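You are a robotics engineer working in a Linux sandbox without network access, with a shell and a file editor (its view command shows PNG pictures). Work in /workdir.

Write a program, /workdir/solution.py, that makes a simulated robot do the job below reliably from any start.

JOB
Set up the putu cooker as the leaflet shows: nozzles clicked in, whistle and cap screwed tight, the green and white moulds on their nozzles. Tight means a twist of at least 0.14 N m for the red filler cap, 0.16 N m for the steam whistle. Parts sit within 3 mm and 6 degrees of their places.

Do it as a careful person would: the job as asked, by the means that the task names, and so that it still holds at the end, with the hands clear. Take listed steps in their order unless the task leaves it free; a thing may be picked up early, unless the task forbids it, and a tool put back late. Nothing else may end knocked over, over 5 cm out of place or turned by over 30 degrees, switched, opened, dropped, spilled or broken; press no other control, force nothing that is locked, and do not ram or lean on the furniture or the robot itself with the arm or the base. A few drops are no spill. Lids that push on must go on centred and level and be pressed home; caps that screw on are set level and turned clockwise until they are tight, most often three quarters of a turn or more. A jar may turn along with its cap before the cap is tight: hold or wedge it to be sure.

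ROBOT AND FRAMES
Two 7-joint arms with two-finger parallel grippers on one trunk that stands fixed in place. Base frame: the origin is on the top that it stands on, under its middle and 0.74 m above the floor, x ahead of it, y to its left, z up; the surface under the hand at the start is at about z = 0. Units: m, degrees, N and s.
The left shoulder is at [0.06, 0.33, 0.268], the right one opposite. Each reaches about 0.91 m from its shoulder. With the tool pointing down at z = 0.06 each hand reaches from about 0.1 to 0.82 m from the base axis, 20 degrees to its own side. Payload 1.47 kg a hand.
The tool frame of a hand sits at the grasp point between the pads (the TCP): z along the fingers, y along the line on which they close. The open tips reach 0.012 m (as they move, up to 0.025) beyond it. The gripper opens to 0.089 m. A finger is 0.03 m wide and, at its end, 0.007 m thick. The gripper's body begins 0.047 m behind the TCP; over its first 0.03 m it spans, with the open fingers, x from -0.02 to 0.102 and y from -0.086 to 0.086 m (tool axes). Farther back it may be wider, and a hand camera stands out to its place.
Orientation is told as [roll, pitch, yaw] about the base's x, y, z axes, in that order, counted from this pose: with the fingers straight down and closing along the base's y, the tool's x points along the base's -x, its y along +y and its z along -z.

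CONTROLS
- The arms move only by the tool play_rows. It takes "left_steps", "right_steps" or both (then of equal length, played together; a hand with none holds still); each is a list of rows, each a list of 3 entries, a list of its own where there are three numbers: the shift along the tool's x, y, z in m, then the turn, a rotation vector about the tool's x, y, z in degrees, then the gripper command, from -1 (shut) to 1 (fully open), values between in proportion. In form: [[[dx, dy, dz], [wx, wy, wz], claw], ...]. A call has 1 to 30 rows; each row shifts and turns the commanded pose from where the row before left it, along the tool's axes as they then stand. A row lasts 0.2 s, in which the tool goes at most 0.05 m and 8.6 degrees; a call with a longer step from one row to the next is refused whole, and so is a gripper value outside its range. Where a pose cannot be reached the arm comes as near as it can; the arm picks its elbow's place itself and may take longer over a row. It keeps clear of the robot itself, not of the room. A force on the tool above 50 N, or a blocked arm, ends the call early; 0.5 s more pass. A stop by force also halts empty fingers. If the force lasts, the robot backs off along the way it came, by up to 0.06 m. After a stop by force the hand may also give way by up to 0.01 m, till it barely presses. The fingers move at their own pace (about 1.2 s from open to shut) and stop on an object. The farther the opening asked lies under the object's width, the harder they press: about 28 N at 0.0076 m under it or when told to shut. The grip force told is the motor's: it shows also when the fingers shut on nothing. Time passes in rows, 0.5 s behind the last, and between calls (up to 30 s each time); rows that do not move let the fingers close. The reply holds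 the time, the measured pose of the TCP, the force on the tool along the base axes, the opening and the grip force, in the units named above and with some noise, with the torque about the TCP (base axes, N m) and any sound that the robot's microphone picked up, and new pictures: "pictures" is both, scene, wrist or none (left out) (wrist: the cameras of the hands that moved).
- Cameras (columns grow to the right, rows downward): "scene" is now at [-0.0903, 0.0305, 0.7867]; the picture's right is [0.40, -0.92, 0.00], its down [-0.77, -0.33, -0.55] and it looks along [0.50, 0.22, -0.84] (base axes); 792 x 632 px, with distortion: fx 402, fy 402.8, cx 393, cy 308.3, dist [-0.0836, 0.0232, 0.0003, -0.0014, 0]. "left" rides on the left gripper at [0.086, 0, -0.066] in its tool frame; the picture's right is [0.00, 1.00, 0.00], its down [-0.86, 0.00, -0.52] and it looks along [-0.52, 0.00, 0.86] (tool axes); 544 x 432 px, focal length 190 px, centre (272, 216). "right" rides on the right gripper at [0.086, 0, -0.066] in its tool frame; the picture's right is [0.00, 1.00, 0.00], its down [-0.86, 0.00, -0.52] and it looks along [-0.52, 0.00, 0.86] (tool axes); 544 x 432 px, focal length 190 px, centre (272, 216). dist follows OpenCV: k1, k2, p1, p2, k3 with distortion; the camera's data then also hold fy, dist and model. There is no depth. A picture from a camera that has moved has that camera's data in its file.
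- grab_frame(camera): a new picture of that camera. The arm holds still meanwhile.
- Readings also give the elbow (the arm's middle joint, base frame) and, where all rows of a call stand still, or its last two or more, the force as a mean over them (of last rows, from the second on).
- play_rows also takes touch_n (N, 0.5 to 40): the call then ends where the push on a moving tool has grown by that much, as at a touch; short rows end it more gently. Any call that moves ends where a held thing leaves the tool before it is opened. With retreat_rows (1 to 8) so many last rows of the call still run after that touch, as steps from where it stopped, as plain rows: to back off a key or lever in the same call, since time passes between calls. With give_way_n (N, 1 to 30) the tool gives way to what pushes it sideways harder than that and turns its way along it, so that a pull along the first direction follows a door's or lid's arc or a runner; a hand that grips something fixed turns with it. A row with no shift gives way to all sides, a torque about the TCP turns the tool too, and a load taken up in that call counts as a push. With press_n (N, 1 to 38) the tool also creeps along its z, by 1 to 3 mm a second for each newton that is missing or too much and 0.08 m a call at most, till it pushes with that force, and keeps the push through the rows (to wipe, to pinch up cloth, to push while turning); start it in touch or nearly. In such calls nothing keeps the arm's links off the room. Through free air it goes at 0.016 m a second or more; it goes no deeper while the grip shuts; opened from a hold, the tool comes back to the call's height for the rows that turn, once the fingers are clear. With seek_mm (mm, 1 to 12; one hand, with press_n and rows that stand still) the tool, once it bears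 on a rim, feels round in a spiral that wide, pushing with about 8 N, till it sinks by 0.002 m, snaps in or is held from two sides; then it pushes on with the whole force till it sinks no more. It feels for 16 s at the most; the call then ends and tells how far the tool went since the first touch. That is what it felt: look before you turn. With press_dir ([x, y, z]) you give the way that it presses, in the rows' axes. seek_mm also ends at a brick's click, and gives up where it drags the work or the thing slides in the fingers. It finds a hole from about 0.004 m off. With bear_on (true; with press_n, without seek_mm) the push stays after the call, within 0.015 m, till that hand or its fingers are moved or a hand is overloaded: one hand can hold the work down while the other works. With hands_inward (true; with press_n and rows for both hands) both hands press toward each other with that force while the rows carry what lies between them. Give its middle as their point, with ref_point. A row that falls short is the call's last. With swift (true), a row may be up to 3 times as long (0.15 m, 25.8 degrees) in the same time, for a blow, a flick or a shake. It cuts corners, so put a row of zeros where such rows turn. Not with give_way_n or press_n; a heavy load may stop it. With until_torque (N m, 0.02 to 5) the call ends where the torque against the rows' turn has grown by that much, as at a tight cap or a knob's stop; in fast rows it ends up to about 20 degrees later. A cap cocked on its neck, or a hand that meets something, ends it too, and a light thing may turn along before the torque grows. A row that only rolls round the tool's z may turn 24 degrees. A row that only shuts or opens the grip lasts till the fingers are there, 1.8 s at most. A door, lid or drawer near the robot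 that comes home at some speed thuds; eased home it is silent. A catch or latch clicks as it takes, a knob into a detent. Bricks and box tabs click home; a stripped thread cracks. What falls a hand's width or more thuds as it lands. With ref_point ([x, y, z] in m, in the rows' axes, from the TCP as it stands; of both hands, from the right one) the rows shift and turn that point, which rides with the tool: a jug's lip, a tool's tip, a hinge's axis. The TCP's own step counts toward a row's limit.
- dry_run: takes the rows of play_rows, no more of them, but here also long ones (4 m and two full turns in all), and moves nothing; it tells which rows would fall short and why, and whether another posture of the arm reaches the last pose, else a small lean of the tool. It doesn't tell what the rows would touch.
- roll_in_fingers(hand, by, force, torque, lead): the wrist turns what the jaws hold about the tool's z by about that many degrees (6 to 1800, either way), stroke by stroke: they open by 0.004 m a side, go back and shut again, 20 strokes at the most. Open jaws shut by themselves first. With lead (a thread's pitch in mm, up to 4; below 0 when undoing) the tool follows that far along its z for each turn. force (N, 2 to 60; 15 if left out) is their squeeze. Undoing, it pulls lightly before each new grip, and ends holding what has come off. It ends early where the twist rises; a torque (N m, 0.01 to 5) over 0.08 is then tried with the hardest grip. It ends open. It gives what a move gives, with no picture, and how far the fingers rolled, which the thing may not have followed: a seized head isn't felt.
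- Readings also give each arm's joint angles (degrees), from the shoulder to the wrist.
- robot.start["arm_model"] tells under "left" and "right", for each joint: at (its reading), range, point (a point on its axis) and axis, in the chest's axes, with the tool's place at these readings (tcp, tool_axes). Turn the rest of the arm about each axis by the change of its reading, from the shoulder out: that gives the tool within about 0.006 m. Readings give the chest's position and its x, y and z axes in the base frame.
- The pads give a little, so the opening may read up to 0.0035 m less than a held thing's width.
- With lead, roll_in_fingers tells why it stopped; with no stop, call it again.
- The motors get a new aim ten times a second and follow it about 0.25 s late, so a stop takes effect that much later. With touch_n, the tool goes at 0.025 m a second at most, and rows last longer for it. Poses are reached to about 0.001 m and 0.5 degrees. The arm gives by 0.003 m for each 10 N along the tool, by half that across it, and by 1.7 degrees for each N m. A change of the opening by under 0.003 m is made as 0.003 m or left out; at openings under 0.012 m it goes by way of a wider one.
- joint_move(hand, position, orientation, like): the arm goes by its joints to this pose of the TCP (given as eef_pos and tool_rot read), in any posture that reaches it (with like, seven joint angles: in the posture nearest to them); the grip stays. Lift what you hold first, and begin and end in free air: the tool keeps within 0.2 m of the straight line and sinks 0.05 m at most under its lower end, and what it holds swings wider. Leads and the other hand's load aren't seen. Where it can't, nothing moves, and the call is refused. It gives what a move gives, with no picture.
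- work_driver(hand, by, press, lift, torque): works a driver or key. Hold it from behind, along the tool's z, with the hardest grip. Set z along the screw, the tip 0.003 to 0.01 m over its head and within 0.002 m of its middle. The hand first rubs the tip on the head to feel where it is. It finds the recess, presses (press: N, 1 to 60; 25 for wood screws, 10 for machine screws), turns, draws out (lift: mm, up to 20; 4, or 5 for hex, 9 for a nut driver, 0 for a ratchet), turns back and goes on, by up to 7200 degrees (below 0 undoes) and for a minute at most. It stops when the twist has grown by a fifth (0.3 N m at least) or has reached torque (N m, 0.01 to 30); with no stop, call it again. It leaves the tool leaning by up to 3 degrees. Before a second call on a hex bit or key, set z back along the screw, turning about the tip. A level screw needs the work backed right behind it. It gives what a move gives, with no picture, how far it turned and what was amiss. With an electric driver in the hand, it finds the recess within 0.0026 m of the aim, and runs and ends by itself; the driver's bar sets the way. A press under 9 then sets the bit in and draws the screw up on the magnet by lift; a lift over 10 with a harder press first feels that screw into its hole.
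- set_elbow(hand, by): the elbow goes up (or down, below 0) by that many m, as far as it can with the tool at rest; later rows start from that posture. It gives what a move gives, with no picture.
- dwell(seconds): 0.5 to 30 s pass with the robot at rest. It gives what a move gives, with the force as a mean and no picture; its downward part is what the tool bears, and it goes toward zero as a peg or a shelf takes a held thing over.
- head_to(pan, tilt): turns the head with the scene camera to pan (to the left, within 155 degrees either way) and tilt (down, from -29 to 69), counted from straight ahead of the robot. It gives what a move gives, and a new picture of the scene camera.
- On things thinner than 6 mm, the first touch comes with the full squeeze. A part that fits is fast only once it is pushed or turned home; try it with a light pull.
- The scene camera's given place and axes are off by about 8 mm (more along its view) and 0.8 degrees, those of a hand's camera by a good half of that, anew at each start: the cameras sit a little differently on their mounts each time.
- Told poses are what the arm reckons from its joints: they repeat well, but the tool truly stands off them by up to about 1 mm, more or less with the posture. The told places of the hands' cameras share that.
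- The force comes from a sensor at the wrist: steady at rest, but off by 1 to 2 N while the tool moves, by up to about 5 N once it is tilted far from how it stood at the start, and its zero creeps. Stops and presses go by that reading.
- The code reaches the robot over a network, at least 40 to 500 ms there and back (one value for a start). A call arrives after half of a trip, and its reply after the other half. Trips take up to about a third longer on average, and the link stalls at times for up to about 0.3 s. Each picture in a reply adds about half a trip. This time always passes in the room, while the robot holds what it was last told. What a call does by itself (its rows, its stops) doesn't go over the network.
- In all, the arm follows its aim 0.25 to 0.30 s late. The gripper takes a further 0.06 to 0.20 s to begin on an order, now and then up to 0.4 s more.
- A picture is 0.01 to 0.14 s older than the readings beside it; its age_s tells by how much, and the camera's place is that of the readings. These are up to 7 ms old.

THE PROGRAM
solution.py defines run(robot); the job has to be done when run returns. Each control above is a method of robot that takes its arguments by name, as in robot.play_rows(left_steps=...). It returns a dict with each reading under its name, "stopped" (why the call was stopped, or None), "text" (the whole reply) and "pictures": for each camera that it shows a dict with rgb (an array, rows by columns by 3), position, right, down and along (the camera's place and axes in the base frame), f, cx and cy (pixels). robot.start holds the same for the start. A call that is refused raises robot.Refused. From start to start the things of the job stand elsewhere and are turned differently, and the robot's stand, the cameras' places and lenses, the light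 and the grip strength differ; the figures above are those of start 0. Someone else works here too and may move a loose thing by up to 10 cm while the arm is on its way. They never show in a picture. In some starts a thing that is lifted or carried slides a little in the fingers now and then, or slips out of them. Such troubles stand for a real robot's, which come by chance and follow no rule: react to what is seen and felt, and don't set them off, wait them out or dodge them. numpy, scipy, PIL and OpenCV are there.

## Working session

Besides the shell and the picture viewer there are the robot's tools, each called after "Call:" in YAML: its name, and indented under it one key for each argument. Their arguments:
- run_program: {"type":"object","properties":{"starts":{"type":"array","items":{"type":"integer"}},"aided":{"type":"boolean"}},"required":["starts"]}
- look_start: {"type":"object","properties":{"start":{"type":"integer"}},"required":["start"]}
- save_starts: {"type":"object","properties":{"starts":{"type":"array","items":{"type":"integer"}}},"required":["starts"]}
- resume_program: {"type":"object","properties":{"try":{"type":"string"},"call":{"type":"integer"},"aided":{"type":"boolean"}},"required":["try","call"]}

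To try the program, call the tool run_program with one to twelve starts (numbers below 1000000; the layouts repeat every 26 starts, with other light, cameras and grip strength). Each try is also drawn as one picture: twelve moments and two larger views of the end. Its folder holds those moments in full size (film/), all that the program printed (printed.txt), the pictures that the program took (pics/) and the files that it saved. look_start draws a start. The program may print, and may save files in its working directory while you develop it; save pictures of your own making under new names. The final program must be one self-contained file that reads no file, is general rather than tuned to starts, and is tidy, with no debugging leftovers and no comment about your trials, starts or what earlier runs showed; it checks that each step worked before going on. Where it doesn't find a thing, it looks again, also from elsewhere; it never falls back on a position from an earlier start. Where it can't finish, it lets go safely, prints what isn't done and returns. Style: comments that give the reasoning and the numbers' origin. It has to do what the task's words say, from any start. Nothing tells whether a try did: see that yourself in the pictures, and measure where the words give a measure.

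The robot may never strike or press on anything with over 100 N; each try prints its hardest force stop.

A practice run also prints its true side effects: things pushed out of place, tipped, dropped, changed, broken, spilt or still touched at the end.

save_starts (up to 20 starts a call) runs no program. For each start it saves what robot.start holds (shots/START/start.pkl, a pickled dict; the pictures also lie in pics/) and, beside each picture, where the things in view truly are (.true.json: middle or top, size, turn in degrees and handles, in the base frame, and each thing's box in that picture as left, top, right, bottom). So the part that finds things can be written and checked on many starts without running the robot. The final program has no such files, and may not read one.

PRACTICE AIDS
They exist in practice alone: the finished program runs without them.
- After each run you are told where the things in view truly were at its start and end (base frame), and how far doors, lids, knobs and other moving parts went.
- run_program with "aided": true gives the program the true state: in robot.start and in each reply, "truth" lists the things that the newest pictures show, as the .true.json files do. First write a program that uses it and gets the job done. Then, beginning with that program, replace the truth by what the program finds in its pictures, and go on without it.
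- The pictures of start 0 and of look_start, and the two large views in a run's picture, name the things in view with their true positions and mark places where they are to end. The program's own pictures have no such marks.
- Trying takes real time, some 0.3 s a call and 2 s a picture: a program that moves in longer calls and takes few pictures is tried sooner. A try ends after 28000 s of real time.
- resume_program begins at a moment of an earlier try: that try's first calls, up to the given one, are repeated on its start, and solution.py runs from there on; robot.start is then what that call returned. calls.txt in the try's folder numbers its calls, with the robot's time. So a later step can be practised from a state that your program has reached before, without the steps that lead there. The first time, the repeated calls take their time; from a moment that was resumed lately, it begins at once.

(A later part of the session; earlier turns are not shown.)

```bash
cd /workdir && cat src/a_head.py src/h_plan.py
```

```text
"""Set up the putu cooker as its leaflet shows.

The leaflet's order is: filler cap, steam whistle, four nozzles, four moulds.
Every part is a turned body, so one method serves for all of them: match its
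outline in several pictures of a hand camera, search for a grasp that the arm
can reach without touching anything, and carry it to its station on the boiler.
A part that lies so that it cannot be fitted from above is first put down in a
better pose and taken anew.

Lengths are in m, angles in degrees and forces in N. The sizes of the parts were
measured in pictures of the calibrated hand cameras and by touch.
"""
import math
from dataclasses import dataclass, replace
from functools import lru_cache
from itertools import combinations, product

import cv2
import numpy as np
from scipy.ndimage import map_coordinates
from scipy.optimize import least_squares
from scipy.spatial import cKDTree
from scipy.spatial.transform import Rotation

# ---------------------------------------------------------------- the things

# Outlines as (radius, height over the foot), from the foot up.
PROFILES = {
    "cap": np.array([(.0183, 0), (.0183, .0163)]),
    "whistle": np.array([(.0130, 0), (.0130, .0134), (.0076, .0135), (.0076, .0570), (.0054, .0598)]),
    "nozzle": np.array([(.0040, 0), (.0042, .0130), (.0198, .0135), (.0198, .0153), (.0114, .0157),
                        (.0112, .0281), (.0052, .0376)]),
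    "mould": np.array([(.0177, 0), (.0179, .0706)]),
    "stud": np.array([(.0038, 0), (.0038, .011), (.0030, .012)]),
    "socket": np.array([(.0095, 0), (.0095, .0128)]),
    "neck": np.array([(.0145, 0), (.0145, .0117)]),
    "peg": np.array([(.011, 0), (.011, .014)]),      # the wooden holders on the board
}
# Radius of the opening in the top, or of the dough.
TOP_DISC = {"nozzle": .0022, "mould": .0134, "socket": .0056, "neck": .0113}
COLOURS = {"cap": "red", "whistle": "yellow", "nozzle": "yellow", "mould": "yellow", "stud": "yellow"}

# The boiler's frame has x towards the end with the stud and the neck, and y
# towards the stud's row, as in the leaflet's view from above.
NECK, STUD = (.072, -.042), (.072, .0452)
SOCKETS = [(-.072, .040), (0., .040), (-.072, -.040), (0., -.040)]
SOCKET_DOUGH = ["white", "green", "green", "white"]
BOILER_HALF = (.131, .085)      # with the handles
LID_HALF = (.108, .085)
LID_Z, STUD_FOOT_Z = .087, .0914
# Height of each part's foot once it is home.
SEAT_Z = {"cap": .0855, "whistle": .0914, "nozzle": .087, "mould": .103}
# The same where it would stand on the rim of its station, and where it rests over or in it,
# not yet turned or pressed home.
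RIM_Z = {"cap": .0987, "whistle": .1034, "nozzle": .0998, "mould": .1246}
REST_Z = {"cap": .093, "whistle": .095, "nozzle": .092, "mould": .103}

BOARD_HALF, BOARD_Z = (.125, .145), .010
PEGS = list(product((-.040, .040), (-.085, -.015)))     # in the board's frame
TRAY_HALF, TRAY_Z, TRAY_RIM_Z = (.085, .085), .005, .014
FURNITURE_Z = .27       # the shelves with their boxes, and the leaflet

UP = np.array([0., 0., 1.])
TOOL_DOWN = np.diag([-1., 1., -1.])     # the tool's axes at orientation [0, 0, 0]
HAND_CAMERA = np.array([.086, 0, -.066])


class Setback(Exception):
    """A step did not work out; the hand is safe, and the step may be tried again."""


# ---------------------------------------------------------------- geometry

def unit(v):
    return v / (np.linalg.norm(v, axis=-1, keepdims=True) + 1e-12)


def turn(axis, degrees):
    return Rotation.from_rotvec(np.multiply(axis, math.radians(degrees))).as_matrix()


def angle_between(a, b):
    return math.degrees(math.acos(np.clip(np.dot(a, b), -1, 1)))


def direction(tilt, azimuth):
    """The unit vector that leans by tilt from the vertical towards azimuth."""
    t, a = math.radians(tilt), math.radians(azimuth)
    return np.array([math.sin(t) * math.cos(a), math.sin(t) * math.sin(a), math.cos(t)])


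def frame_about(axis):
    """Axes (as columns) whose z is the given one."""
    x = unit(np.cross([0., 1., 0.] if abs(axis[1]) < .9 else [1., 0., 0.], axis))
    return np.column_stack([x, np.cross(axis, x), axis])


def circle(radius, height, count):
    t = np.linspace(0, 2 * np.pi, count, endpoint=False)
    return np.column_stack([radius * np.cos(t), radius * np.sin(t), np.full(count, height)])


def lattice(*axes):
    return np.stack(np.meshgrid(*axes, indexing="ij"), -1).reshape(-1, len(axes))


@dataclass(frozen=True, eq=False)
class Pose:
    """A frame: its origin, and its axes as columns."""
    p: np.ndarray
    R: np.ndarray

    def __matmul__(self, other):
        return Pose(self.apply(other.p), self.R @ other.R)

    def apply(self, points):
        return np.asarray(points) @ self.R.T + self.p

    def inverse(self):
        return Pose(-self.p @ self.R, self.R.T)

    def shifted(self, by):
        return Pose(self.p + by, self.R)

    @property
    def yaw(self):
        return math.degrees(math.atan2(self.R[1, 0], self.R[0, 0]))

    def rpy(self):
        return Rotation.from_matrix(self.R @ TOOL_DOWN).as_euler("xyz", degrees=True)


def flat_pose(x, y, yaw):
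    return Pose(np.array([x, y, 0.]), turn(UP, yaw))


def level_axes(tool):
    """Level axes along the pads and across them, and the vertical, as columns."""
    jaws = unit(tool.R[:, 1] * [1, 1, 0])
    return np.column_stack([np.cross(jaws, UP), jaws, UP])


@dataclass(frozen=True, eq=False)
class Part:
    """A turned part: the middle of its foot, and its axis from foot to top."""
    kind: str
    foot: np.ndarray
    axis: np.ndarray
    dough: str = ""

    @property
    def profile(self):
        return PROFILES[self.kind]

    @property
    def height(self):
        return self.profile[-1, 1]

    @property
    def centre(self):
        return self.foot + self.axis * self.height / 2

    @property
    def top(self):
        return self.foot + self.axis * self.height

    @property
    def tilt(self):
        return angle_between(self.axis, UP)

    @property
    def pose(self):
        return Pose(self.foot, frame_about(self.axis))

    @property
    def name(self):
        return f"{self.dough} {self.kind}".strip()

    def centred(self, centre, axis):
        return replace(self, foot=centre - axis * self.height / 2, axis=axis)

    def at_height(self, z):
        return replace(self, foot=np.append(self.foot[:2], z))

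    def moved(self, pose):
        return replace(self, foot=pose.apply(self.foot), axis=pose.R @ self.axis)

    def rings(self, count=24):
        """Points round each corner of the profile: (corner, point, xyz)."""
        return self.pose.apply([circle(r, h, count) for r, h in self.profile])

    def cloud(self, spacing=.006):
        """Points on the surface."""
        cuts = np.vstack([np.linspace(a, b, int(np.linalg.norm(b - a) / spacing) + 1, endpoint=False)
                          for a, b in zip(self.profile, self.profile[1:])] + [self.profile[-1]])
        return self.pose.apply(np.vstack([circle(r, h, max(6, int(6.6 * r / spacing))) for r, h in cuts]))

    def same(self, other):
        """Whether the other is this part, measured another time."""
        return other is not None and other.kind == self.kind and np.linalg.norm(other.centre - self.centre) < .012


def upright(kind, xy, z, dough=""):
    return Part(kind, np.array([xy[0], xy[1], z]), UP, dough)


# In the boiler's frame: what stands on the bare lid, and the parts at home in the leaflet's order.
FITTINGS = ([upright("neck", NECK, LID_Z), upright("stud", STUD, STUD_FOOT_Z)]
            + [upright("socket", xy, LID_Z) for xy in SOCKETS])
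STATIONS = ([upright("cap", NECK, SEAT_Z["cap"]), upright("whistle", STUD, SEAT_Z["whistle"])]
            + [upright("nozzle", xy, SEAT_Z["nozzle"]) for xy in SOCKETS]
            + [upright("mould", xy, SEAT_Z["mould"], dough) for xy, dough in zip(SOCKETS, SOCKET_DOUGH)])


# ---------------------------------------------------------------- the gripper's shape

def tip_depth(width):
    """How far the fingertips reach beyond the TCP at this opening.

    The fingers ride on links 0.055 long; this gives the stated 0.012 when open
    and 0.025 at the most.
    """
    return math.sqrt(.055 ** 2 - (width / 2 - .009) ** 2) - .030


def finger_blocks(width):
    """Both fingers as convex blocks of eight corners each, in the tool frame."""
    tip, pad = tip_depth(width), width / 2
    # Cuts across a finger from its tip back: (z, inner y, outer y, half width).
    cuts = [(tip, pad, pad + .007, .015), (tip - .020, pad, pad + .010, .015),
            (tip - .038, pad, pad + .020, .016), (tip - .062, pad + .010, pad + .042, .018)]
    return [np.array([(sx * half, side * y, z) for z, inner, outer, half in pair
                      for y in (inner, outer) for sx in (-1, 1)])
            for side in (-1, 1) for pair in zip(cuts, cuts[1:])]


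# ---------------------------------------------------------------- planning a grasp

# The straight stretches that the pads may hold: (from this height, to this, the width that the
# fingers read there, whether the part can be fitted when held so).
HOLDS = {"cap": [(0, .0163, .0368, True)],
         "whistle": [(0, .0134, .0252, True), (.020, .040, .0150, True)],
         "nozzle": [(.016, .028, .0228, True), (.0135, .0153, .0396, False)],
         "mould": [(.040, .0706, .0360, True)]}
# The tilts in which a part may be let go on a flat place: it then stays, or falls into its nearest rest.
RELAY_TILTS = {"cap": (0, 20, 90), "whistle": (95,), "nozzle": (35, 50), "mould": (0, 90)}
RELAY_COST = 3.5    # as much as working with the tool leaning by 75 degrees
STROKE = 100        # a turn that roll_in_fingers makes forwards only
SPARE = .012        # the fingers come open by this much more than the part's width
RUN_UP = .075       # the straight way along the tool's z to a grasp: longer than the whistle


@dataclass(frozen=True, eq=False)
class Grip:
    """A way to hold a part: where it is in the tool frame, between pads that close across its axis."""
    held: Part
    width: float
    fits: bool
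    cost: float = 0.

    @property
    def pitch(self):
        """The angle between the part's axis and the tool's; above 0 where its top leans to the camera."""
        return math.degrees(math.atan2(self.held.axis[0], -self.held.axis[2]))


@dataclass(frozen=True, eq=False)
class Stance:
    """A pose of the tool at work, and the posture for it."""
    pose: Pose
    joints: np.ndarray

    def posture(self, chain, way):
        """The posture with the tool shifted by way."""
        joints = chain.follow(self.joints, self.pose.shifted(way).p[None], self.pose.R)[0]
        if np.isnan(joints[0]):
            raise Setback("the arm can't come straight to its work")
        return joints


@lru_cache(maxsize=None)
def grips_for(kind):
    """The grips at each pitch between tool and part: the firmest one, and the shallowest ones.

    The line of contact has to lie well inside the pads, and the rest of the part outside the hand.
    """
    grips = []
    for (low, high, width, fits), pitch in product(HOLDS[kind], range(-180, 180, 10)):
        axis, length, tip = direction(180 - pitch, 0), high - low, tip_depth(width)
        cloud = Part(kind, -axis * (low + high) / 2, axis).cloud(.003)
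        line = np.outer(np.linspace(-.5, .5, 21) * length, axis)
        found = {}
        for depth, side in product((.001, .0025, .004, .006, .008, .011, .014), (0, -.005, .005, -.010, .010)):
            middle = np.array([side, 0, tip - depth])
            inset = np.minimum(.015 - np.abs(line[:, 0] + side), depth - line[:, 2])
            share = np.mean(inset > .002)
            if inset.max() < .0039 or share * length < min(.005, .9 * length):
                continue
            if hand_distance(hand_boxes(width + .004), cloud + middle) < .001:
                continue
            cost = 1 - share + max(0, 1 - inset.max() / .008) + abs(side) / .03
            grip = Grip(Part(kind, middle - axis * (low + high) / 2, axis), width, fits, cost)
            found.setdefault(side, grip)
            found["firmest"] = min(found.get("firmest", grip), grip, key=lambda grip: grip.cost)
        grips += list(dict.fromkeys(found[key] for key in ("firmest", -.010, 0, .010) if key in found))
    return grips


def axial_grip(kind, width, tips):
    """The grip with the tool on the part's axis and the fingertips at this height over its foot."""
    return Grip(Part(kind, np.array([0, 0, tip_depth(width) + tips]), -UP), width, True)


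# For turning, the tips stay 3 mm or more above the lid to the end. For pressing, they stand on
# the nozzle's flange, 2 mm clear of its dome on either side.
FASTENING = {"cap": axial_grip("cap", .0368, .0045), "whistle": axial_grip("whistle", .0252, .0025),
             "nozzle": axial_grip("nozzle", .0268, .0153)}


def poses_round(held, part, rolls):
    """The tool poses in which the held part is where part is, rolled about its axis from level jaws."""
    def frame(axis, jaws):
        jaws = unit(jaws - axis * (jaws @ axis))
        return np.column_stack([np.cross(jaws, axis), jaws, axis])

    level = np.cross(UP, part.axis) if 1 < part.tilt < 179 else np.array([0., 1, 0])
    R = (Rotation.from_rotvec(np.outer(np.radians(rolls), part.axis)).as_matrix()
         @ frame(part.axis, level) @ frame(held.axis, np.array([0., 1, 0])).T)
    return part.foot - R @ held.foot, R


def aligned(tool, held, part):
    """The pose, turned as little as can be from the tool's, in which the held part is where part is."""
    axis = tool.R @ held.axis
    R = turn(unit(np.cross(axis, part.axis)), angle_between(axis, part.axis)) @ tool.R
    return Pose(part.foot - R @ held.foot, R)


def rate(room, arm, p, R, width, part, taking):
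    """Costs and postures for rows of tool poses at work on a part; the cost is infinite where it can't be.

    The hand has to leave upwards, and to come along its z if it is taking the part. It is
    cheaper the less it leans and the more room it has. 1.5 mm covers what the fits may be off.
    """
    lean = np.degrees(np.arccos(np.clip(-R[:, 2, 2], -1, 1)))
    cost, joints = np.where(lean < 88, (lean / 40) ** 2, np.inf), np.full((len(p), 7), np.nan)
    ways = [np.tile(.06 * UP, (len(p), 1))] + [-RUN_UP * R[:, :, 2]] * taking
    for way in [0 * p] + ways:
        rows = np.flatnonzero(np.isfinite(cost))
        if len(rows):
            gap = room.clearance((p + way)[rows], R[rows], width + SPARE, without=part)
            cost[rows] += np.where(gap > .0015, 3 * np.exp(-np.maximum(gap, 0) / .003), np.inf)
    for flipped in (False, True):
        rows = np.flatnonzero(np.isfinite(cost) & np.isnan(joints[:, 0]))
        if len(rows):
            joints[rows] = room.reach(arm.chain, p[rows], R[rows], flipped, [way[rows] for way in ways])
            cost[rows] += 2.5 * flipped
    cost[np.isnan(joints[:, 0])] = np.inf
    return cost, joints


class Options:
    """All stances for some grips on a part in some poses; the arrays run by grip, pose and roll."""

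    def __init__(self, room, arm, grips, parts, taking, rolls=range(0, 360, 15)):
        self.grips, shape = grips, (len(grips), len(parts), len(rolls))
        self.p, self.R = np.zeros(shape + (3,)), np.zeros(shape + (3, 3))
        self.cost, self.joints = np.zeros(shape), np.zeros(shape + (7,))
        for (i, grip), (j, part) in product(enumerate(grips), enumerate(parts)):
            self.p[i, j], self.R[i, j] = poses_round(grip.held, part, np.array(rolls))
        for width in {grip.width for grip in grips}:
            rows = np.array([grip.width == width for grip in grips])
            cost, joints = rate(room, arm, self.p[rows].reshape(-1, 3), self.R[rows].reshape(-1, 3, 3),
                                width, parts[0], taking)
            self.cost[rows], self.joints[rows] = cost.reshape(-1, *shape[1:]), joints.reshape(-1, *shape[1:], 7)
        # A second try should not just repeat the first.
        self.cost += room.doubt * room.dice.random(shape)

    @property
    def least(self):
        """Each grip's least cost."""
        return self.cost.min((1, 2), initial=np.inf)

    def stance(self, row):
        """The cheapest stance for the grip in this row."""
        best = (row, *np.unravel_index(self.cost[row].argmin(), self.cost.shape[1:]))
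        return Stance(Pose(self.p[best], self.R[best]), self.joints[best])


def fitting_options(room, arm, grips, station):
    """Stances at a station. The camera should stand over the lid: it sees best what is beneath it."""
    part = station.at_height(REST_Z[station.kind]).moved(room.boiler)
    options = Options(room, arm, grips, [part], False)
    options.cost += .3 * (1 - options.R[..., 0] @ unit((room.boiler.p - part.foot) * [1, 1, 0]))
    for cost, grip in zip(options.cost, grips):
        cost += abs(grip.pitch) / 60 + max(0, -15 - grip.pitch) / 10 if grip.fits else np.inf
    return options


def free_spots(room, arm, part):
    """Flat places between a part and the boiler, on the board if may be, easy to reach and with 55 mm free."""
    xs, ys = np.arange(room.back - .43, room.back - .12, .02), room.boiler.p[1] + np.arange(-.42, .42, .02)
    spots = np.array([[x, y, room.ground((x, y))] for x, y in product(xs, ys)])
    free = cKDTree(room.cloud(part)[:, :2]).query(spots[:, :2])[0]
    radius = np.linalg.norm((spots - arm.chain.shoulder)[:, :2], axis=1)
    cost = np.linalg.norm(spots - part.foot, axis=1) + np.linalg.norm(spots - room.boiler.p, axis=1)
    cost += np.abs(radius - .4) + .2 * (spots[:, 2] != BOARD_Z)
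    cost[(free < .055) | ~np.isin(spots[:, 2], (0, BOARD_Z)) | (radius < .27)] = np.inf
    chosen = []
    while len(chosen) < 3 and np.isfinite(cost).any():
        chosen.append(spots[cost.argmin()])
        cost[np.linalg.norm(spots - chosen[-1], axis=1) < .1] = np.inf
    return chosen


def relay_options(room, arm, grips, part, station):
    """Stances that put a part down in a free place; their costs include taking it from there to its station."""
    poses = []
    for spot, tilt in product(free_spots(room, arm, part), RELAY_TILTS[part.kind]):
        for azimuth in range(0, 360, 30 if tilt else 90):
            pose = part.centred(spot, direction(max(tilt, 1.5), azimuth))
            poses.append(pose.at_height(pose.foot[2] + spot[2] - pose.rings()[..., 2].min()))
    # The part itself comes first, so that it isn't taken for an obstacle.
    options = Options(room, arm, grips, [part] + poses, False, (0, 180))
    known = [grip for grip in grips_for(part.kind) if grip.fits and -20 <= grip.pitch <= 80]
    onward = fitting_options(room, arm, known, station).least + [grip.cost for grip in known]
    picks = Options(room, arm, known, [part] + poses, True, (0, 180)).cost.min(2)
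    # Where no grip would do from there, a further relay has to follow.
    later = np.minimum((picks + onward[:, None]).min(0), [12 + pose.tilt / 10 for pose in [part] + poses])
    options.cost += np.append(np.inf, RELAY_COST + later[1:])[:, None]
    return options


def plan_pick(room, arm, part, station):
    """The grip and the stance in which to take a part, all the way to its station reckoned in."""
    picks = Options(room, arm, grips_for(part.kind), [part], True)
    rows = np.flatnonzero(np.isfinite(picks.least))
    grips = [picks.grips[row] for row in rows]
    cost = picks.least[rows] + [grip.cost for grip in grips] + plan_places(room, arm, grips, part, station)[0]
    if not np.isfinite(cost).any():
        raise Setback(f"there is no way to take the {part.name}")
    return grips[cost.argmin()], picks.stance(rows[cost.argmin()])


def plan_places(room, arm, grips, part, station):
    """For each grip the cost of going on from the pick; and the options at the station and for a relay.

    A relay is only worked out where the station is hard to get at.
    """
    fitting = fitting_options(room, arm, grips, station)
    if fitting.least.min(initial=np.inf) < 2 * RELAY_COST:
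        return fitting.least, fitting, None
    relay = relay_options(room, arm, grips, part, station)
    return np.minimum(fitting.least, relay.least), fitting, relay


def plan_strokes(room, arm, grip, part):
    """The stance from which the tool has the most room to roll a stroke clockwise, and 15 degrees either way."""
    p, R = poses_round(grip.held, part, -np.arange(0, 360, 15))
    cost, joints = rate(room, arm, p, R, grip.width, part, True)
    spans = (np.arange(len(p))[:, None] + np.arange(-1, STROKE // 15 + 3)) % len(p)
    total = cost[spans].sum(1) + room.doubt * room.dice.random(len(p))
    # The wrist must not run into its stop on the way.
    total[~(np.abs(np.diff(joints[spans], axis=1)) < 20).all((1, 2))] = np.inf
    if not np.isfinite(total).any():
        raise Setback("the hand has no room to turn it")
    return Stance(Pose(p[total.argmin()], R[total.argmin()]), joints[total.argmin()])
```

```bash
cd /workdir && cat src/e_arm.py src/f_room.py
```

```text
# ---------------------------------------------------------------- the arms

class Chain:
    """An arm's kinematics from robot.start["arm_model"], for many postures at once."""

    def __init__(self, start, hand):
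        model = start["arm_model"][hand]
        chest = Pose(np.array(start["chest position"]), np.array(start["chest axes"]).T)
        self.rest = np.array(model["at"])
        self.low, self.high = np.array(model["range"]).T
        self.points = chest.apply(model["point"])
        self.axes = unit(np.array(model["axis"]) @ chest.R.T)
        self.tool = chest @ Pose(np.array(model["tcp"]), Rotation.from_matrix(np.transpose(model["tool_axes"])).as_matrix())
        self.shoulder = self.points[0]

    def forward(self, joints):
        """For rows of joint angles: the TCP, the tool's axes, and each joint's point and axis."""
        R, shift = np.tile(np.eye(3), (len(joints), 1, 1)), np.zeros((len(joints), 3))
        points, axes = [], []
        for point, axis, angle in zip(self.points, self.axes, np.radians(joints - self.rest).T):
            points.append(R @ point + shift)
            axes.append(R @ axis)
            R = R @ Rotation.from_rotvec(np.outer(angle, axis)).as_matrix()
            shift = points[-1] - R @ point
        return R @ self.tool.p + shift, R @ self.tool.R, np.stack(points, 1), np.stack(axes, 1)

    def pose(self, joints):
        p, R = self.forward(joints[None])[:2]
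        return Pose(p[0], R[0])

    def raised(self, joints):
        """The tool down, about 0.3 out and 0.35 high, above everything on the top; turned as these joints are."""
        if abs(joints[4]) > 120 and joints[5] < 0:
            return np.array([joints[0], -35, joints[2], 128, joints[4], -80, joints[6]])
        return np.array([joints[0], -35, 0, 124, 0, 91, joints[6]])

    def seeds(self, p, R, flipped):
        """Postures from which to solve for rows of tool poses.

        Within 0.23 of its shoulder the arm can point the tool down only with the forearm rolled
        over. That roll ends at 175 degrees, so the elbow then swings aside a little.
        """
        wrist = p - .25 * R[:, :, 2] - self.shoulder
        joints = np.tile([-48., -28, 33, 159, -158, -46, 0] if flipped else [0., -35, 0, 124, 0, 91, 0], (len(p), 1))
        joints[:, 0] += np.degrees(np.arctan2(wrist[:, 1], wrist[:, 0])) * self.axes[0, 2]
        now = self.forward(joints)[1]
        roll = np.arctan2((R[:, :, 0] * now[:, :, 1]).sum(1), (R[:, :, 0] * now[:, :, 0]).sum(1))
        joints[:, 6] = np.degrees(roll) * np.sign(self.axes[6] @ self.tool.R[:, 2])
        return joints

    def solve(self, p, R, seeds):
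        """Joint angles for rows of tool poses, near the seeds and with their third joint; NaN where there are none.

        Damped Newton steps; a turn of 1 rad counts as 0.25 m. The angles keep 3 degrees from
        their stops, so that the arm can still make small corrections.
        """
        joints, R = np.array(np.broadcast_to(seeds, (len(p), 7))), np.broadcast_to(R, (len(p), 3, 3))
        free, left = [0, 1, 3, 4, 5, 6], np.flatnonzero(np.isfinite(joints[:, 0]))
        for _ in range(40):
            if not len(left):
                break
            tcp, now, points, axes = self.forward(joints[left])
            twist = Rotation.from_matrix(R[left] @ now.transpose(0, 2, 1)).as_rotvec()
            error = np.hstack([p[left] - tcp, .25 * twist])
            rates = np.concatenate([np.cross(axes, tcp[:, None] - points), .25 * axes], 2)[:, free]
            step = np.degrees(np.linalg.solve(rates @ rates.transpose(0, 2, 1) + 1e-4 * np.eye(6),
                                              rates @ error[..., None])[..., 0])
            joints[np.ix_(left, free)] += step * np.minimum(1, 20 / (np.abs(step).max(1, keepdims=True) + 1e-9))
            left = left[np.linalg.norm(error, axis=1) > 2e-4]
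        joints[left] = np.nan
        joints[:, [0, 6]] = (joints[:, [0, 6]] + 180) % 360 - 180
        joints[~((joints > self.low + 3) & (joints < self.high - 3)).all(1)] = np.nan
        return joints

    def follow(self, joints, p, R):
        """The same for the ends of short straight moves from these postures; NaN where a joint would jump."""
        ends = self.solve(p, R, joints)
        ends[~(np.abs(ends - joints) < 60).all(-1)] = np.nan
        return ends


def grip_command(width):
    return float(np.clip(width / .0445 - 1, -1, 1))


class Arm:
    """One arm with its gripper and camera.

    Rows count from the commanded pose, which the readings don't give, so it is kept here as aim.
    """

    def __init__(self, robot, hand):
        self.robot, self.hand = robot, hand
        self.chain = Chain(robot.start, hand)
        self.mount, self.calibrated = np.zeros(6), False
        self.held = None        # the part between the fingers, in the tool frame
        self.heard = ""         # the sounds since this was last cleared
        self.note(robot.start)
        self.aim, self.opening = self.pose, self.width

    def note(self, reply):
        def reading(name):
            return np.array(reply[f"{self.hand}_{name}"], float)

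        turned = Rotation.from_euler("xyz", reading("tool_rot"), degrees=True).as_matrix()
        self.pose = Pose(reading("eef_pos"), turned @ TOOL_DOWN)
        self.joints, self.force = reading("joint angles"), reading("ft_force")
        self.width = float(reading("gripper_width"))
        self.stopped = reply.get("stopped")
        self.heard += str(reply.get("heard", ""))

    def rows(self, target, step, swing=8.):
        """Rows from the aim straight to target, each at most step long and swing degrees."""
        twist = Rotation.from_matrix(self.aim.R.T @ target.R).as_rotvec(degrees=True)
        way = target.p - self.aim.p
        count = max(1, math.ceil(np.linalg.norm(way) / step), math.ceil(np.linalg.norm(twist) / swing))
        axes = [self.aim.R @ Rotation.from_rotvec(twist * k / count, degrees=True).as_matrix() for k in range(count)]
        return [[(way @ R / count).tolist(), (twist / count).tolist(), grip_command(self.opening)] for R in axes]

    def line(self, target, step=.025, **options):
        """Go straight to target. False if the move was stopped on its way."""
        rows = self.rows(target, step)
        for first in range(0, len(rows), 30):
            self.note(self.robot.play_rows(**{f"{self.hand}_steps": rows[first:first + 30]}, **options))
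            if self.stopped:
                self.aim = self.pose
                return False
        self.aim = target
        return True

    def shift(self, by, step=.025, **options):
        return self.line(self.aim.shifted(by), step, **options)

    def grip(self, opening):
        """Open or shut the fingers; the row lasts till they are there."""
        self.opening = opening
        self.line(self.aim)

    def swing(self, joints, halvings=3):
        """Go by the joints to this posture. False if the move was stopped on its way.

        With a part in the hand the robot may refuse a long swing, and yet take it in halves.
        An eighth of a swing is as good as straight.
        """
        target = self.chain.pose(joints)
        try:
            self.note(self.robot.joint_move(hand=self.hand, position=target.p.tolist(),
                                            orientation=target.rpy().tolist(), like=joints.tolist()))
        except self.robot.Refused:
            if not halvings:
                return self.line(target)
            return all(self.swing(leg, halvings - 1) for leg in ((self.joints + joints) / 2, joints))
        self.aim = self.pose if self.stopped else target
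        return not self.stopped

    def roll(self, **options):
        """Turn what is between the fingers about the tool's z: how far, and whether the twist rose to its limit."""
        reply = self.robot.roll_in_fingers(hand=self.hand, **options)
        self.note(reply)
        self.aim, self.opening = self.pose, self.width
        return reply.get("fingers rolled", 0), "torque asked for" in (self.stopped or "")

    def settle(self):
        """Give the fingers the time they take to shut, if what they held is gone."""
        self.note(self.robot.dwell(seconds=1.5))

    def view(self):
        picture = self.robot.grab_frame(camera=self.hand)["pictures"][self.hand]
        return View(picture, self.mount, self.pose, self.width)


# ---------------------------------------------------------------- keeping clear

def box_distance(offsets, half):
    """Signed distance from a box with these half sizes, for offsets from its middle."""
    beyond = np.abs(offsets) - half
    return np.linalg.norm(np.maximum(beyond, 0), axis=-1) + np.minimum(beyond.max(-1), 0)


@dataclass(frozen=True, eq=False)
class Block:
    """A box that stands on the top, grown by a radius."""
    base: Pose
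    half: tuple
    height: float
    radius: float = 0.

    def distance(self, points):
        return box_distance((points - self.base.p) @ self.base.R, [*self.half, self.height]) - self.radius

    def corners(self):
        return self.base.apply(lattice(*[[-h, h] for h in self.half], [0, self.height]))

    def rim(self):
        """Points along its upper edges, which could cut into the side of a finger."""
        ends = np.array([(-1, -1), (1, -1), (1, 1), (-1, 1), (-1, -1)]) * self.half
        xy = np.vstack([np.linspace(a, b, 30, endpoint=False) for a, b in zip(ends, ends[1:])])
        return self.base.apply(np.column_stack([xy, np.full(len(xy), self.height)]))


def hand_boxes(width, held=None):
    """The hand as boxes (low corner, high corner) in the tool frame; it is symmetric in y."""
    knuckle = width / 2 + .042
    boxes = [(block.min(0), block.max(0)) for block in finger_blocks(width)[3:]]
    boxes += [((-.020, -knuckle, -.085), (.022, knuckle, -.047)),      # palm
              ((-.040, -.050, -.170), (.040, .050, -.077)),            # motor
              ((.020, -.032, -.130), (.104, .032, -.047))]             # camera
    if held:
        boxes.append((held.cloud().min(0), held.cloud().max(0)))
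    return np.array(boxes)


def hand_distance(boxes, points):
    """The least distance of each row of points (tool frame) from the hand."""
    folded = points.astype(np.float32)
    folded[..., 1] = np.abs(folded[..., 1])
    return np.min([box_distance(folded - (low + high) / 2, (high - low) / 2).min(-1)
                   for low, high in boxes.astype(np.float32)], axis=0)


class Room:
    """What is known to stand on the top."""

    def __init__(self, shoulders):
        # The arms' columns and the head's pole, as they measure in the pictures.
        self.robot = [Block(flat_pose(*s[:2], 0), (0, 0), .28, .065) for s in shoulders]
        self.robot.append(Block(flat_pose(-.03, 0, 0), (.03, 0), .85, .06))
        self.boiler = self.board = self.tray = None     # their poses
        self.back = None        # the x at which the shelves and the leaflet begin
        self.loose = []
        self.fitted = []        # parts on the boiler, in its frame
        self.doubt, self.dice = 0., np.random.default_rng(0)    # to vary the plans after a setback

    def forget(self, part):
        self.loose = [other for other in self.loose if not other.same(part)]

    def on_boiler(self):
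        return [part.moved(self.boiler) for part in FITTINGS + self.fitted] if self.boiler else []

    def pegs(self):
        return [upright("peg", xy, BOARD_Z).moved(self.board) for xy in PEGS] if self.board else []

    def supports(self):
        """The flat things that a part may lie on."""
        sizes = ((self.boiler, LID_HALF, LID_Z), (self.board, BOARD_HALF, BOARD_Z), (self.tray, TRAY_HALF, TRAY_Z))
        return [Block(*size) for size in sizes if size[0]]

    def blocks(self):
        blocks = self.robot + self.supports()
        if self.boiler:
            blocks.append(Block(self.boiler, (BOILER_HALF[0], .04), LID_Z - .012))      # the handles
        if self.back:
            blocks.append(Block(flat_pose(self.back + 1, 0, 0), (1, 2), FURNITURE_Z))
            blocks.append(Block(flat_pose(self.back + 1.15, 0, 0), (1, 2), FURNITURE_Z + .1))   # the wall
        return blocks

    def cloud(self, without=None):
        parts = [part for part in self.loose + self.pegs() + self.on_boiler() if not part.same(without)]
        rims = self.supports() + ([Block(self.tray, TRAY_HALF, TRAY_RIM_Z)] if self.tray else [])
        return np.vstack([np.empty((0, 3))] + [part.cloud() for part in parts] + [block.rim() for block in rims])

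    def ground(self, xy):
        """The height of the surface at this place."""
        return max([b.height for b in self.supports() if b.distance(np.array([xy[0], xy[1], 0])) < 0] + [0.])

    def hidden(self, view, point, kind, without=None):
        """The pixels of a view that tell nothing about a part of this kind at this point.

        That is what stands before it, and what has its colour, since no edge shows against that.
        """
        way = view.camera.p - point
        masks = [part for part in self.loose + self.pegs() + self.on_boiler() if not part.same(without)
                 and (COLOURS.get(part.kind) == COLOURS[kind] or (part.centre - point) @ way > 0)]
        sight = point + np.outer(np.linspace(.2, 1, 20), way)
        walls = [Block(block.base, (.05, .05), block.height) for block in self.robot] + self.supports()
        return view.cover(masks, [wall.corners() for wall in walls
                                  if wall.height > point[2] + .02 and wall.distance(sight).min() < .02])

    def clearance(self, p, R, width, held=None, without=None):
        """The gap between the hand and everything else, for rows of tool poses; 0.03 at the most."""
        boxes = hand_boxes(width, held)
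        corners = np.vstack([lattice(*box.T) for box in boxes])
        corners = np.vstack([corners, corners * [1, -1, 1]])
        points = p[:, None] + corners @ R.transpose(0, 2, 1)
        gap = np.minimum(points[..., 2].min(1), .03)
        for block in self.blocks():
            gap = np.minimum(gap, block.distance(points).min(1))
        cloud, free = self.cloud(without), np.flatnonzero(gap > 0)
        for first in range(0, len(free), 40):
            rows = free[first:first + 40]
            span = points[rows].reshape(-1, 3)
            near = cloud[((cloud > span.min(0) - .03) & (cloud < span.max(0) + .03)).all(1)]
            if len(near):
                gap[rows] = np.minimum(gap[rows], hand_distance(boxes, (near - p[rows, None]) @ R[rows]))
        return gap

    def arm_clearance(self, chain, joints):
        """The same for the forearm and the wrist, taken as balls 0.06 in radius."""
        tcp, R, points, _ = chain.forward(joints)
        balls = np.stack([points[:, 3], (points[:, 3] + points[:, 5]) / 2, points[:, 5], points[:, 6],
                          tcp - .2 * R[:, :, 2]], 1)
        return np.min([balls[..., 2]] + [block.distance(balls) for block in self.blocks()], axis=(0, 2)) - .06

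    def reach(self, chain, p, R, flipped, ways=()):
        """Joint angles for rows of tool poses, from which the tool can also go straight by each of the ways.

        NaN where the arm can't do that or has no room.
        """
        joints = chain.solve(p, R, chain.seeds(p, R, flipped))
        for ends in [joints] + [chain.follow(joints, p + way, R) for way in ways]:
            found = np.isfinite(ends[:, 0])
            if found.any():
                found[found] = self.arm_clearance(chain, ends[found]) > .005
            joints[~found] = np.nan
        return joints


# ---------------------------------------------------------------- getting about

def between(start, end, step):
    """Postures from start (left out) to end, no joint turning by more than step from one to the next."""
    return np.linspace(start, end, 1 + max(1, math.ceil(np.max(np.abs(end - start) / step))))[1:]


def spare_room(room, arm, postures):
    """What is left of the gap round the hand and the arm in these postures, beyond a margin of 25 mm."""
    p, R = arm.chain.forward(postures)[:2]
    return np.minimum(room.clearance(p, R, arm.width, arm.held) - .025, room.arm_clearance(arm.chain, postures))


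def widens(spare):
    """For each point of a path, whether it has the margin or at least as much room as any point before it."""
    return spare >= np.minimum(np.maximum.accumulate(spare) - .002, 0)


def exits(room, arm, joints):
    """Straight ways from a posture into free air: (cost, shift, posture at the end), the cheapest first.

    They run up, back along the tool, or up at a slant. Staying in the posture counts as one of them.
    """
    pose = arm.chain.pose(joints)
    directions = np.array([UP, -pose.R[:, 2]] + [direction(50, azimuth) for azimuth in range(0, 360, 45)])
    lengths, path = np.arange(0, .201, .01), [np.tile(joints, (len(directions), 1))]
    for length in lengths[1:]:
        path.append(arm.chain.follow(path[-1], pose.p + length * directions, pose.R))
    found = []
    for way, postures in zip(directions, np.stack(path, 1)):
        spare = spare_room(room, arm, postures[np.isfinite(postures[:, 0])])
        found += [(lengths[k] + .2 * (1 - way[2]), lengths[k] * way, postures[k]) for k in (4, 8, 13, 20)
                  if k < len(spare) and spare[k] >= 0 and widens(spare[:k]).all()]
    return [(0, 0 * UP, joints)] + sorted(found, key=lambda entry: entry[0])[:10]


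def route(room, arm, start, goal, cramped):
    """The postures by which to swing from start to goal with the margin to spare, or None.

    Between cramped ends it is enough that the gap widens from either end till it has that margin.
    """
    over_start, over_goal = arm.chain.raised(start), arm.chain.raised(goal)
    for stops in ([], [over_start], [over_goal], [over_start, over_goal]):
        stops = [start, *stops, goal]
        spare = spare_room(room, arm, np.vstack([start] + [between(a, b, 4) for a, b in zip(stops, stops[1:])]))
        if (widens(spare) | widens(spare[::-1])[::-1] if cramped else spare >= 0).all():
            # In short legs the robot's own path can't stray far from the checked one.
            return np.vstack([between(a, b, [60, 30, 60, 30, 45, 40, 120]) for a, b in zip(stops, stops[1:])])
    return None


def plan_travel(room, arm, joints):
    """The way to a posture: a straight shift out, the postures to swing by, and whether a straight way in follows."""
    legs = route(room, arm, arm.joints, joints, False)
    if legs is not None:
        return 0 * UP, legs, False
    ends = sorted(product(exits(room, arm, arm.joints), exits(room, arm, joints)), key=lambda two: two[0][0] + two[1][0])
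    for cramped, ((_, out, start), (_, back, goal)) in product((False, True), ends):
        legs = route(room, arm, start, goal, cramped)
        if legs is not None:
            return out, legs, back.any()
    raise Setback("there is no free way for the arm")


def travel(room, arm, joints):
    """Bring the arm to a posture without touching anything."""
    (out, legs, way_in), target = plan_travel(room, arm, joints), arm.chain.pose(joints)
    arrived = (not out.any() or arm.shift(out)) and all(arm.swing(leg) for leg in legs)
    if not (arrived and (not way_in or arm.line(target))):
        raise Setback(f"the arm was stopped on its way: {arm.stopped}")
    if np.linalg.norm(arm.pose.p - target.p) > .004:
        arm.aim = arm.pose
        raise Setback("the arm fell short")


def park(room, arm):
    """Turn an arm out to its own side, with the tool 0.44 out and 0.37 high.

    Its upper arm then stands upright, out of the other's way.
    """
    rest = np.array([math.copysign(100, arm.chain.shoulder[1]) * arm.chain.axes[0, 2], -7, 0, 104, 0, 83, 0])
    if np.abs(arm.joints - rest).max() > 3:
        travel(room, arm, rest)


def outlooks(room, arm, point, distance, count, slant=22):
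    """Postures in which the hand camera sees a point, from sides as different as can be.

    The ray to the point leans by slant from the tool's z; at 22 it passes above the fingers. The
    tool points down if it can; it leans for a point close to the shoulder or far from it.
    """
    outward = unit((point - arm.chain.shoulder) * [1, 1, 0])
    choices = lattice(np.arange(0, 360, 15), [0, 15, 30, -15, -30], [1, 1.25, 1.6])
    R = np.array([turn(np.cross(UP, outward), lean) @ turn(UP, yaw) @ TOOL_DOWN for yaw, lean, _ in choices])
    rays = R @ direction(slant, 180)
    p = point - rays * distance * choices[:, 2:] - R @ HAND_CAMERA
    joints = room.reach(arm.chain, p, R, flipped=False)
    cost = np.abs(choices[:, 1]) / 40 + choices[:, 2] - 1 + np.abs(joints[:, 6]) / 3000
    cost += room.doubt * room.dice.random(len(cost)) / 2
    cost[~(room.clearance(p, R, arm.width, arm.held) > .029) | np.isnan(cost) | (rays[:, 2] > -.55)] = np.inf
    chosen = []
    while len(chosen) < count and np.isfinite(cost).any():
        chosen.append(cost.argmin())
        cost = cost + 2 * np.exp(-np.linalg.norm(R[:, :, 0] - R[chosen[-1], :, 0], axis=1) / .7)
        cost[chosen[-1]] = np.inf
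    return sorted(joints[chosen], key=lambda posture: posture[6] * (1 if arm.joints[6] < 0 else -1))


def look(room, arm, point, distance, count, slant=22):
    """Views of a point from up to count sides."""
    views = []
    for posture in outlooks(room, arm, point, distance, count, slant):
        try:
            travel(room, arm, posture)
        except Setback:
            continue
        views.append(arm.view())
    return views
```

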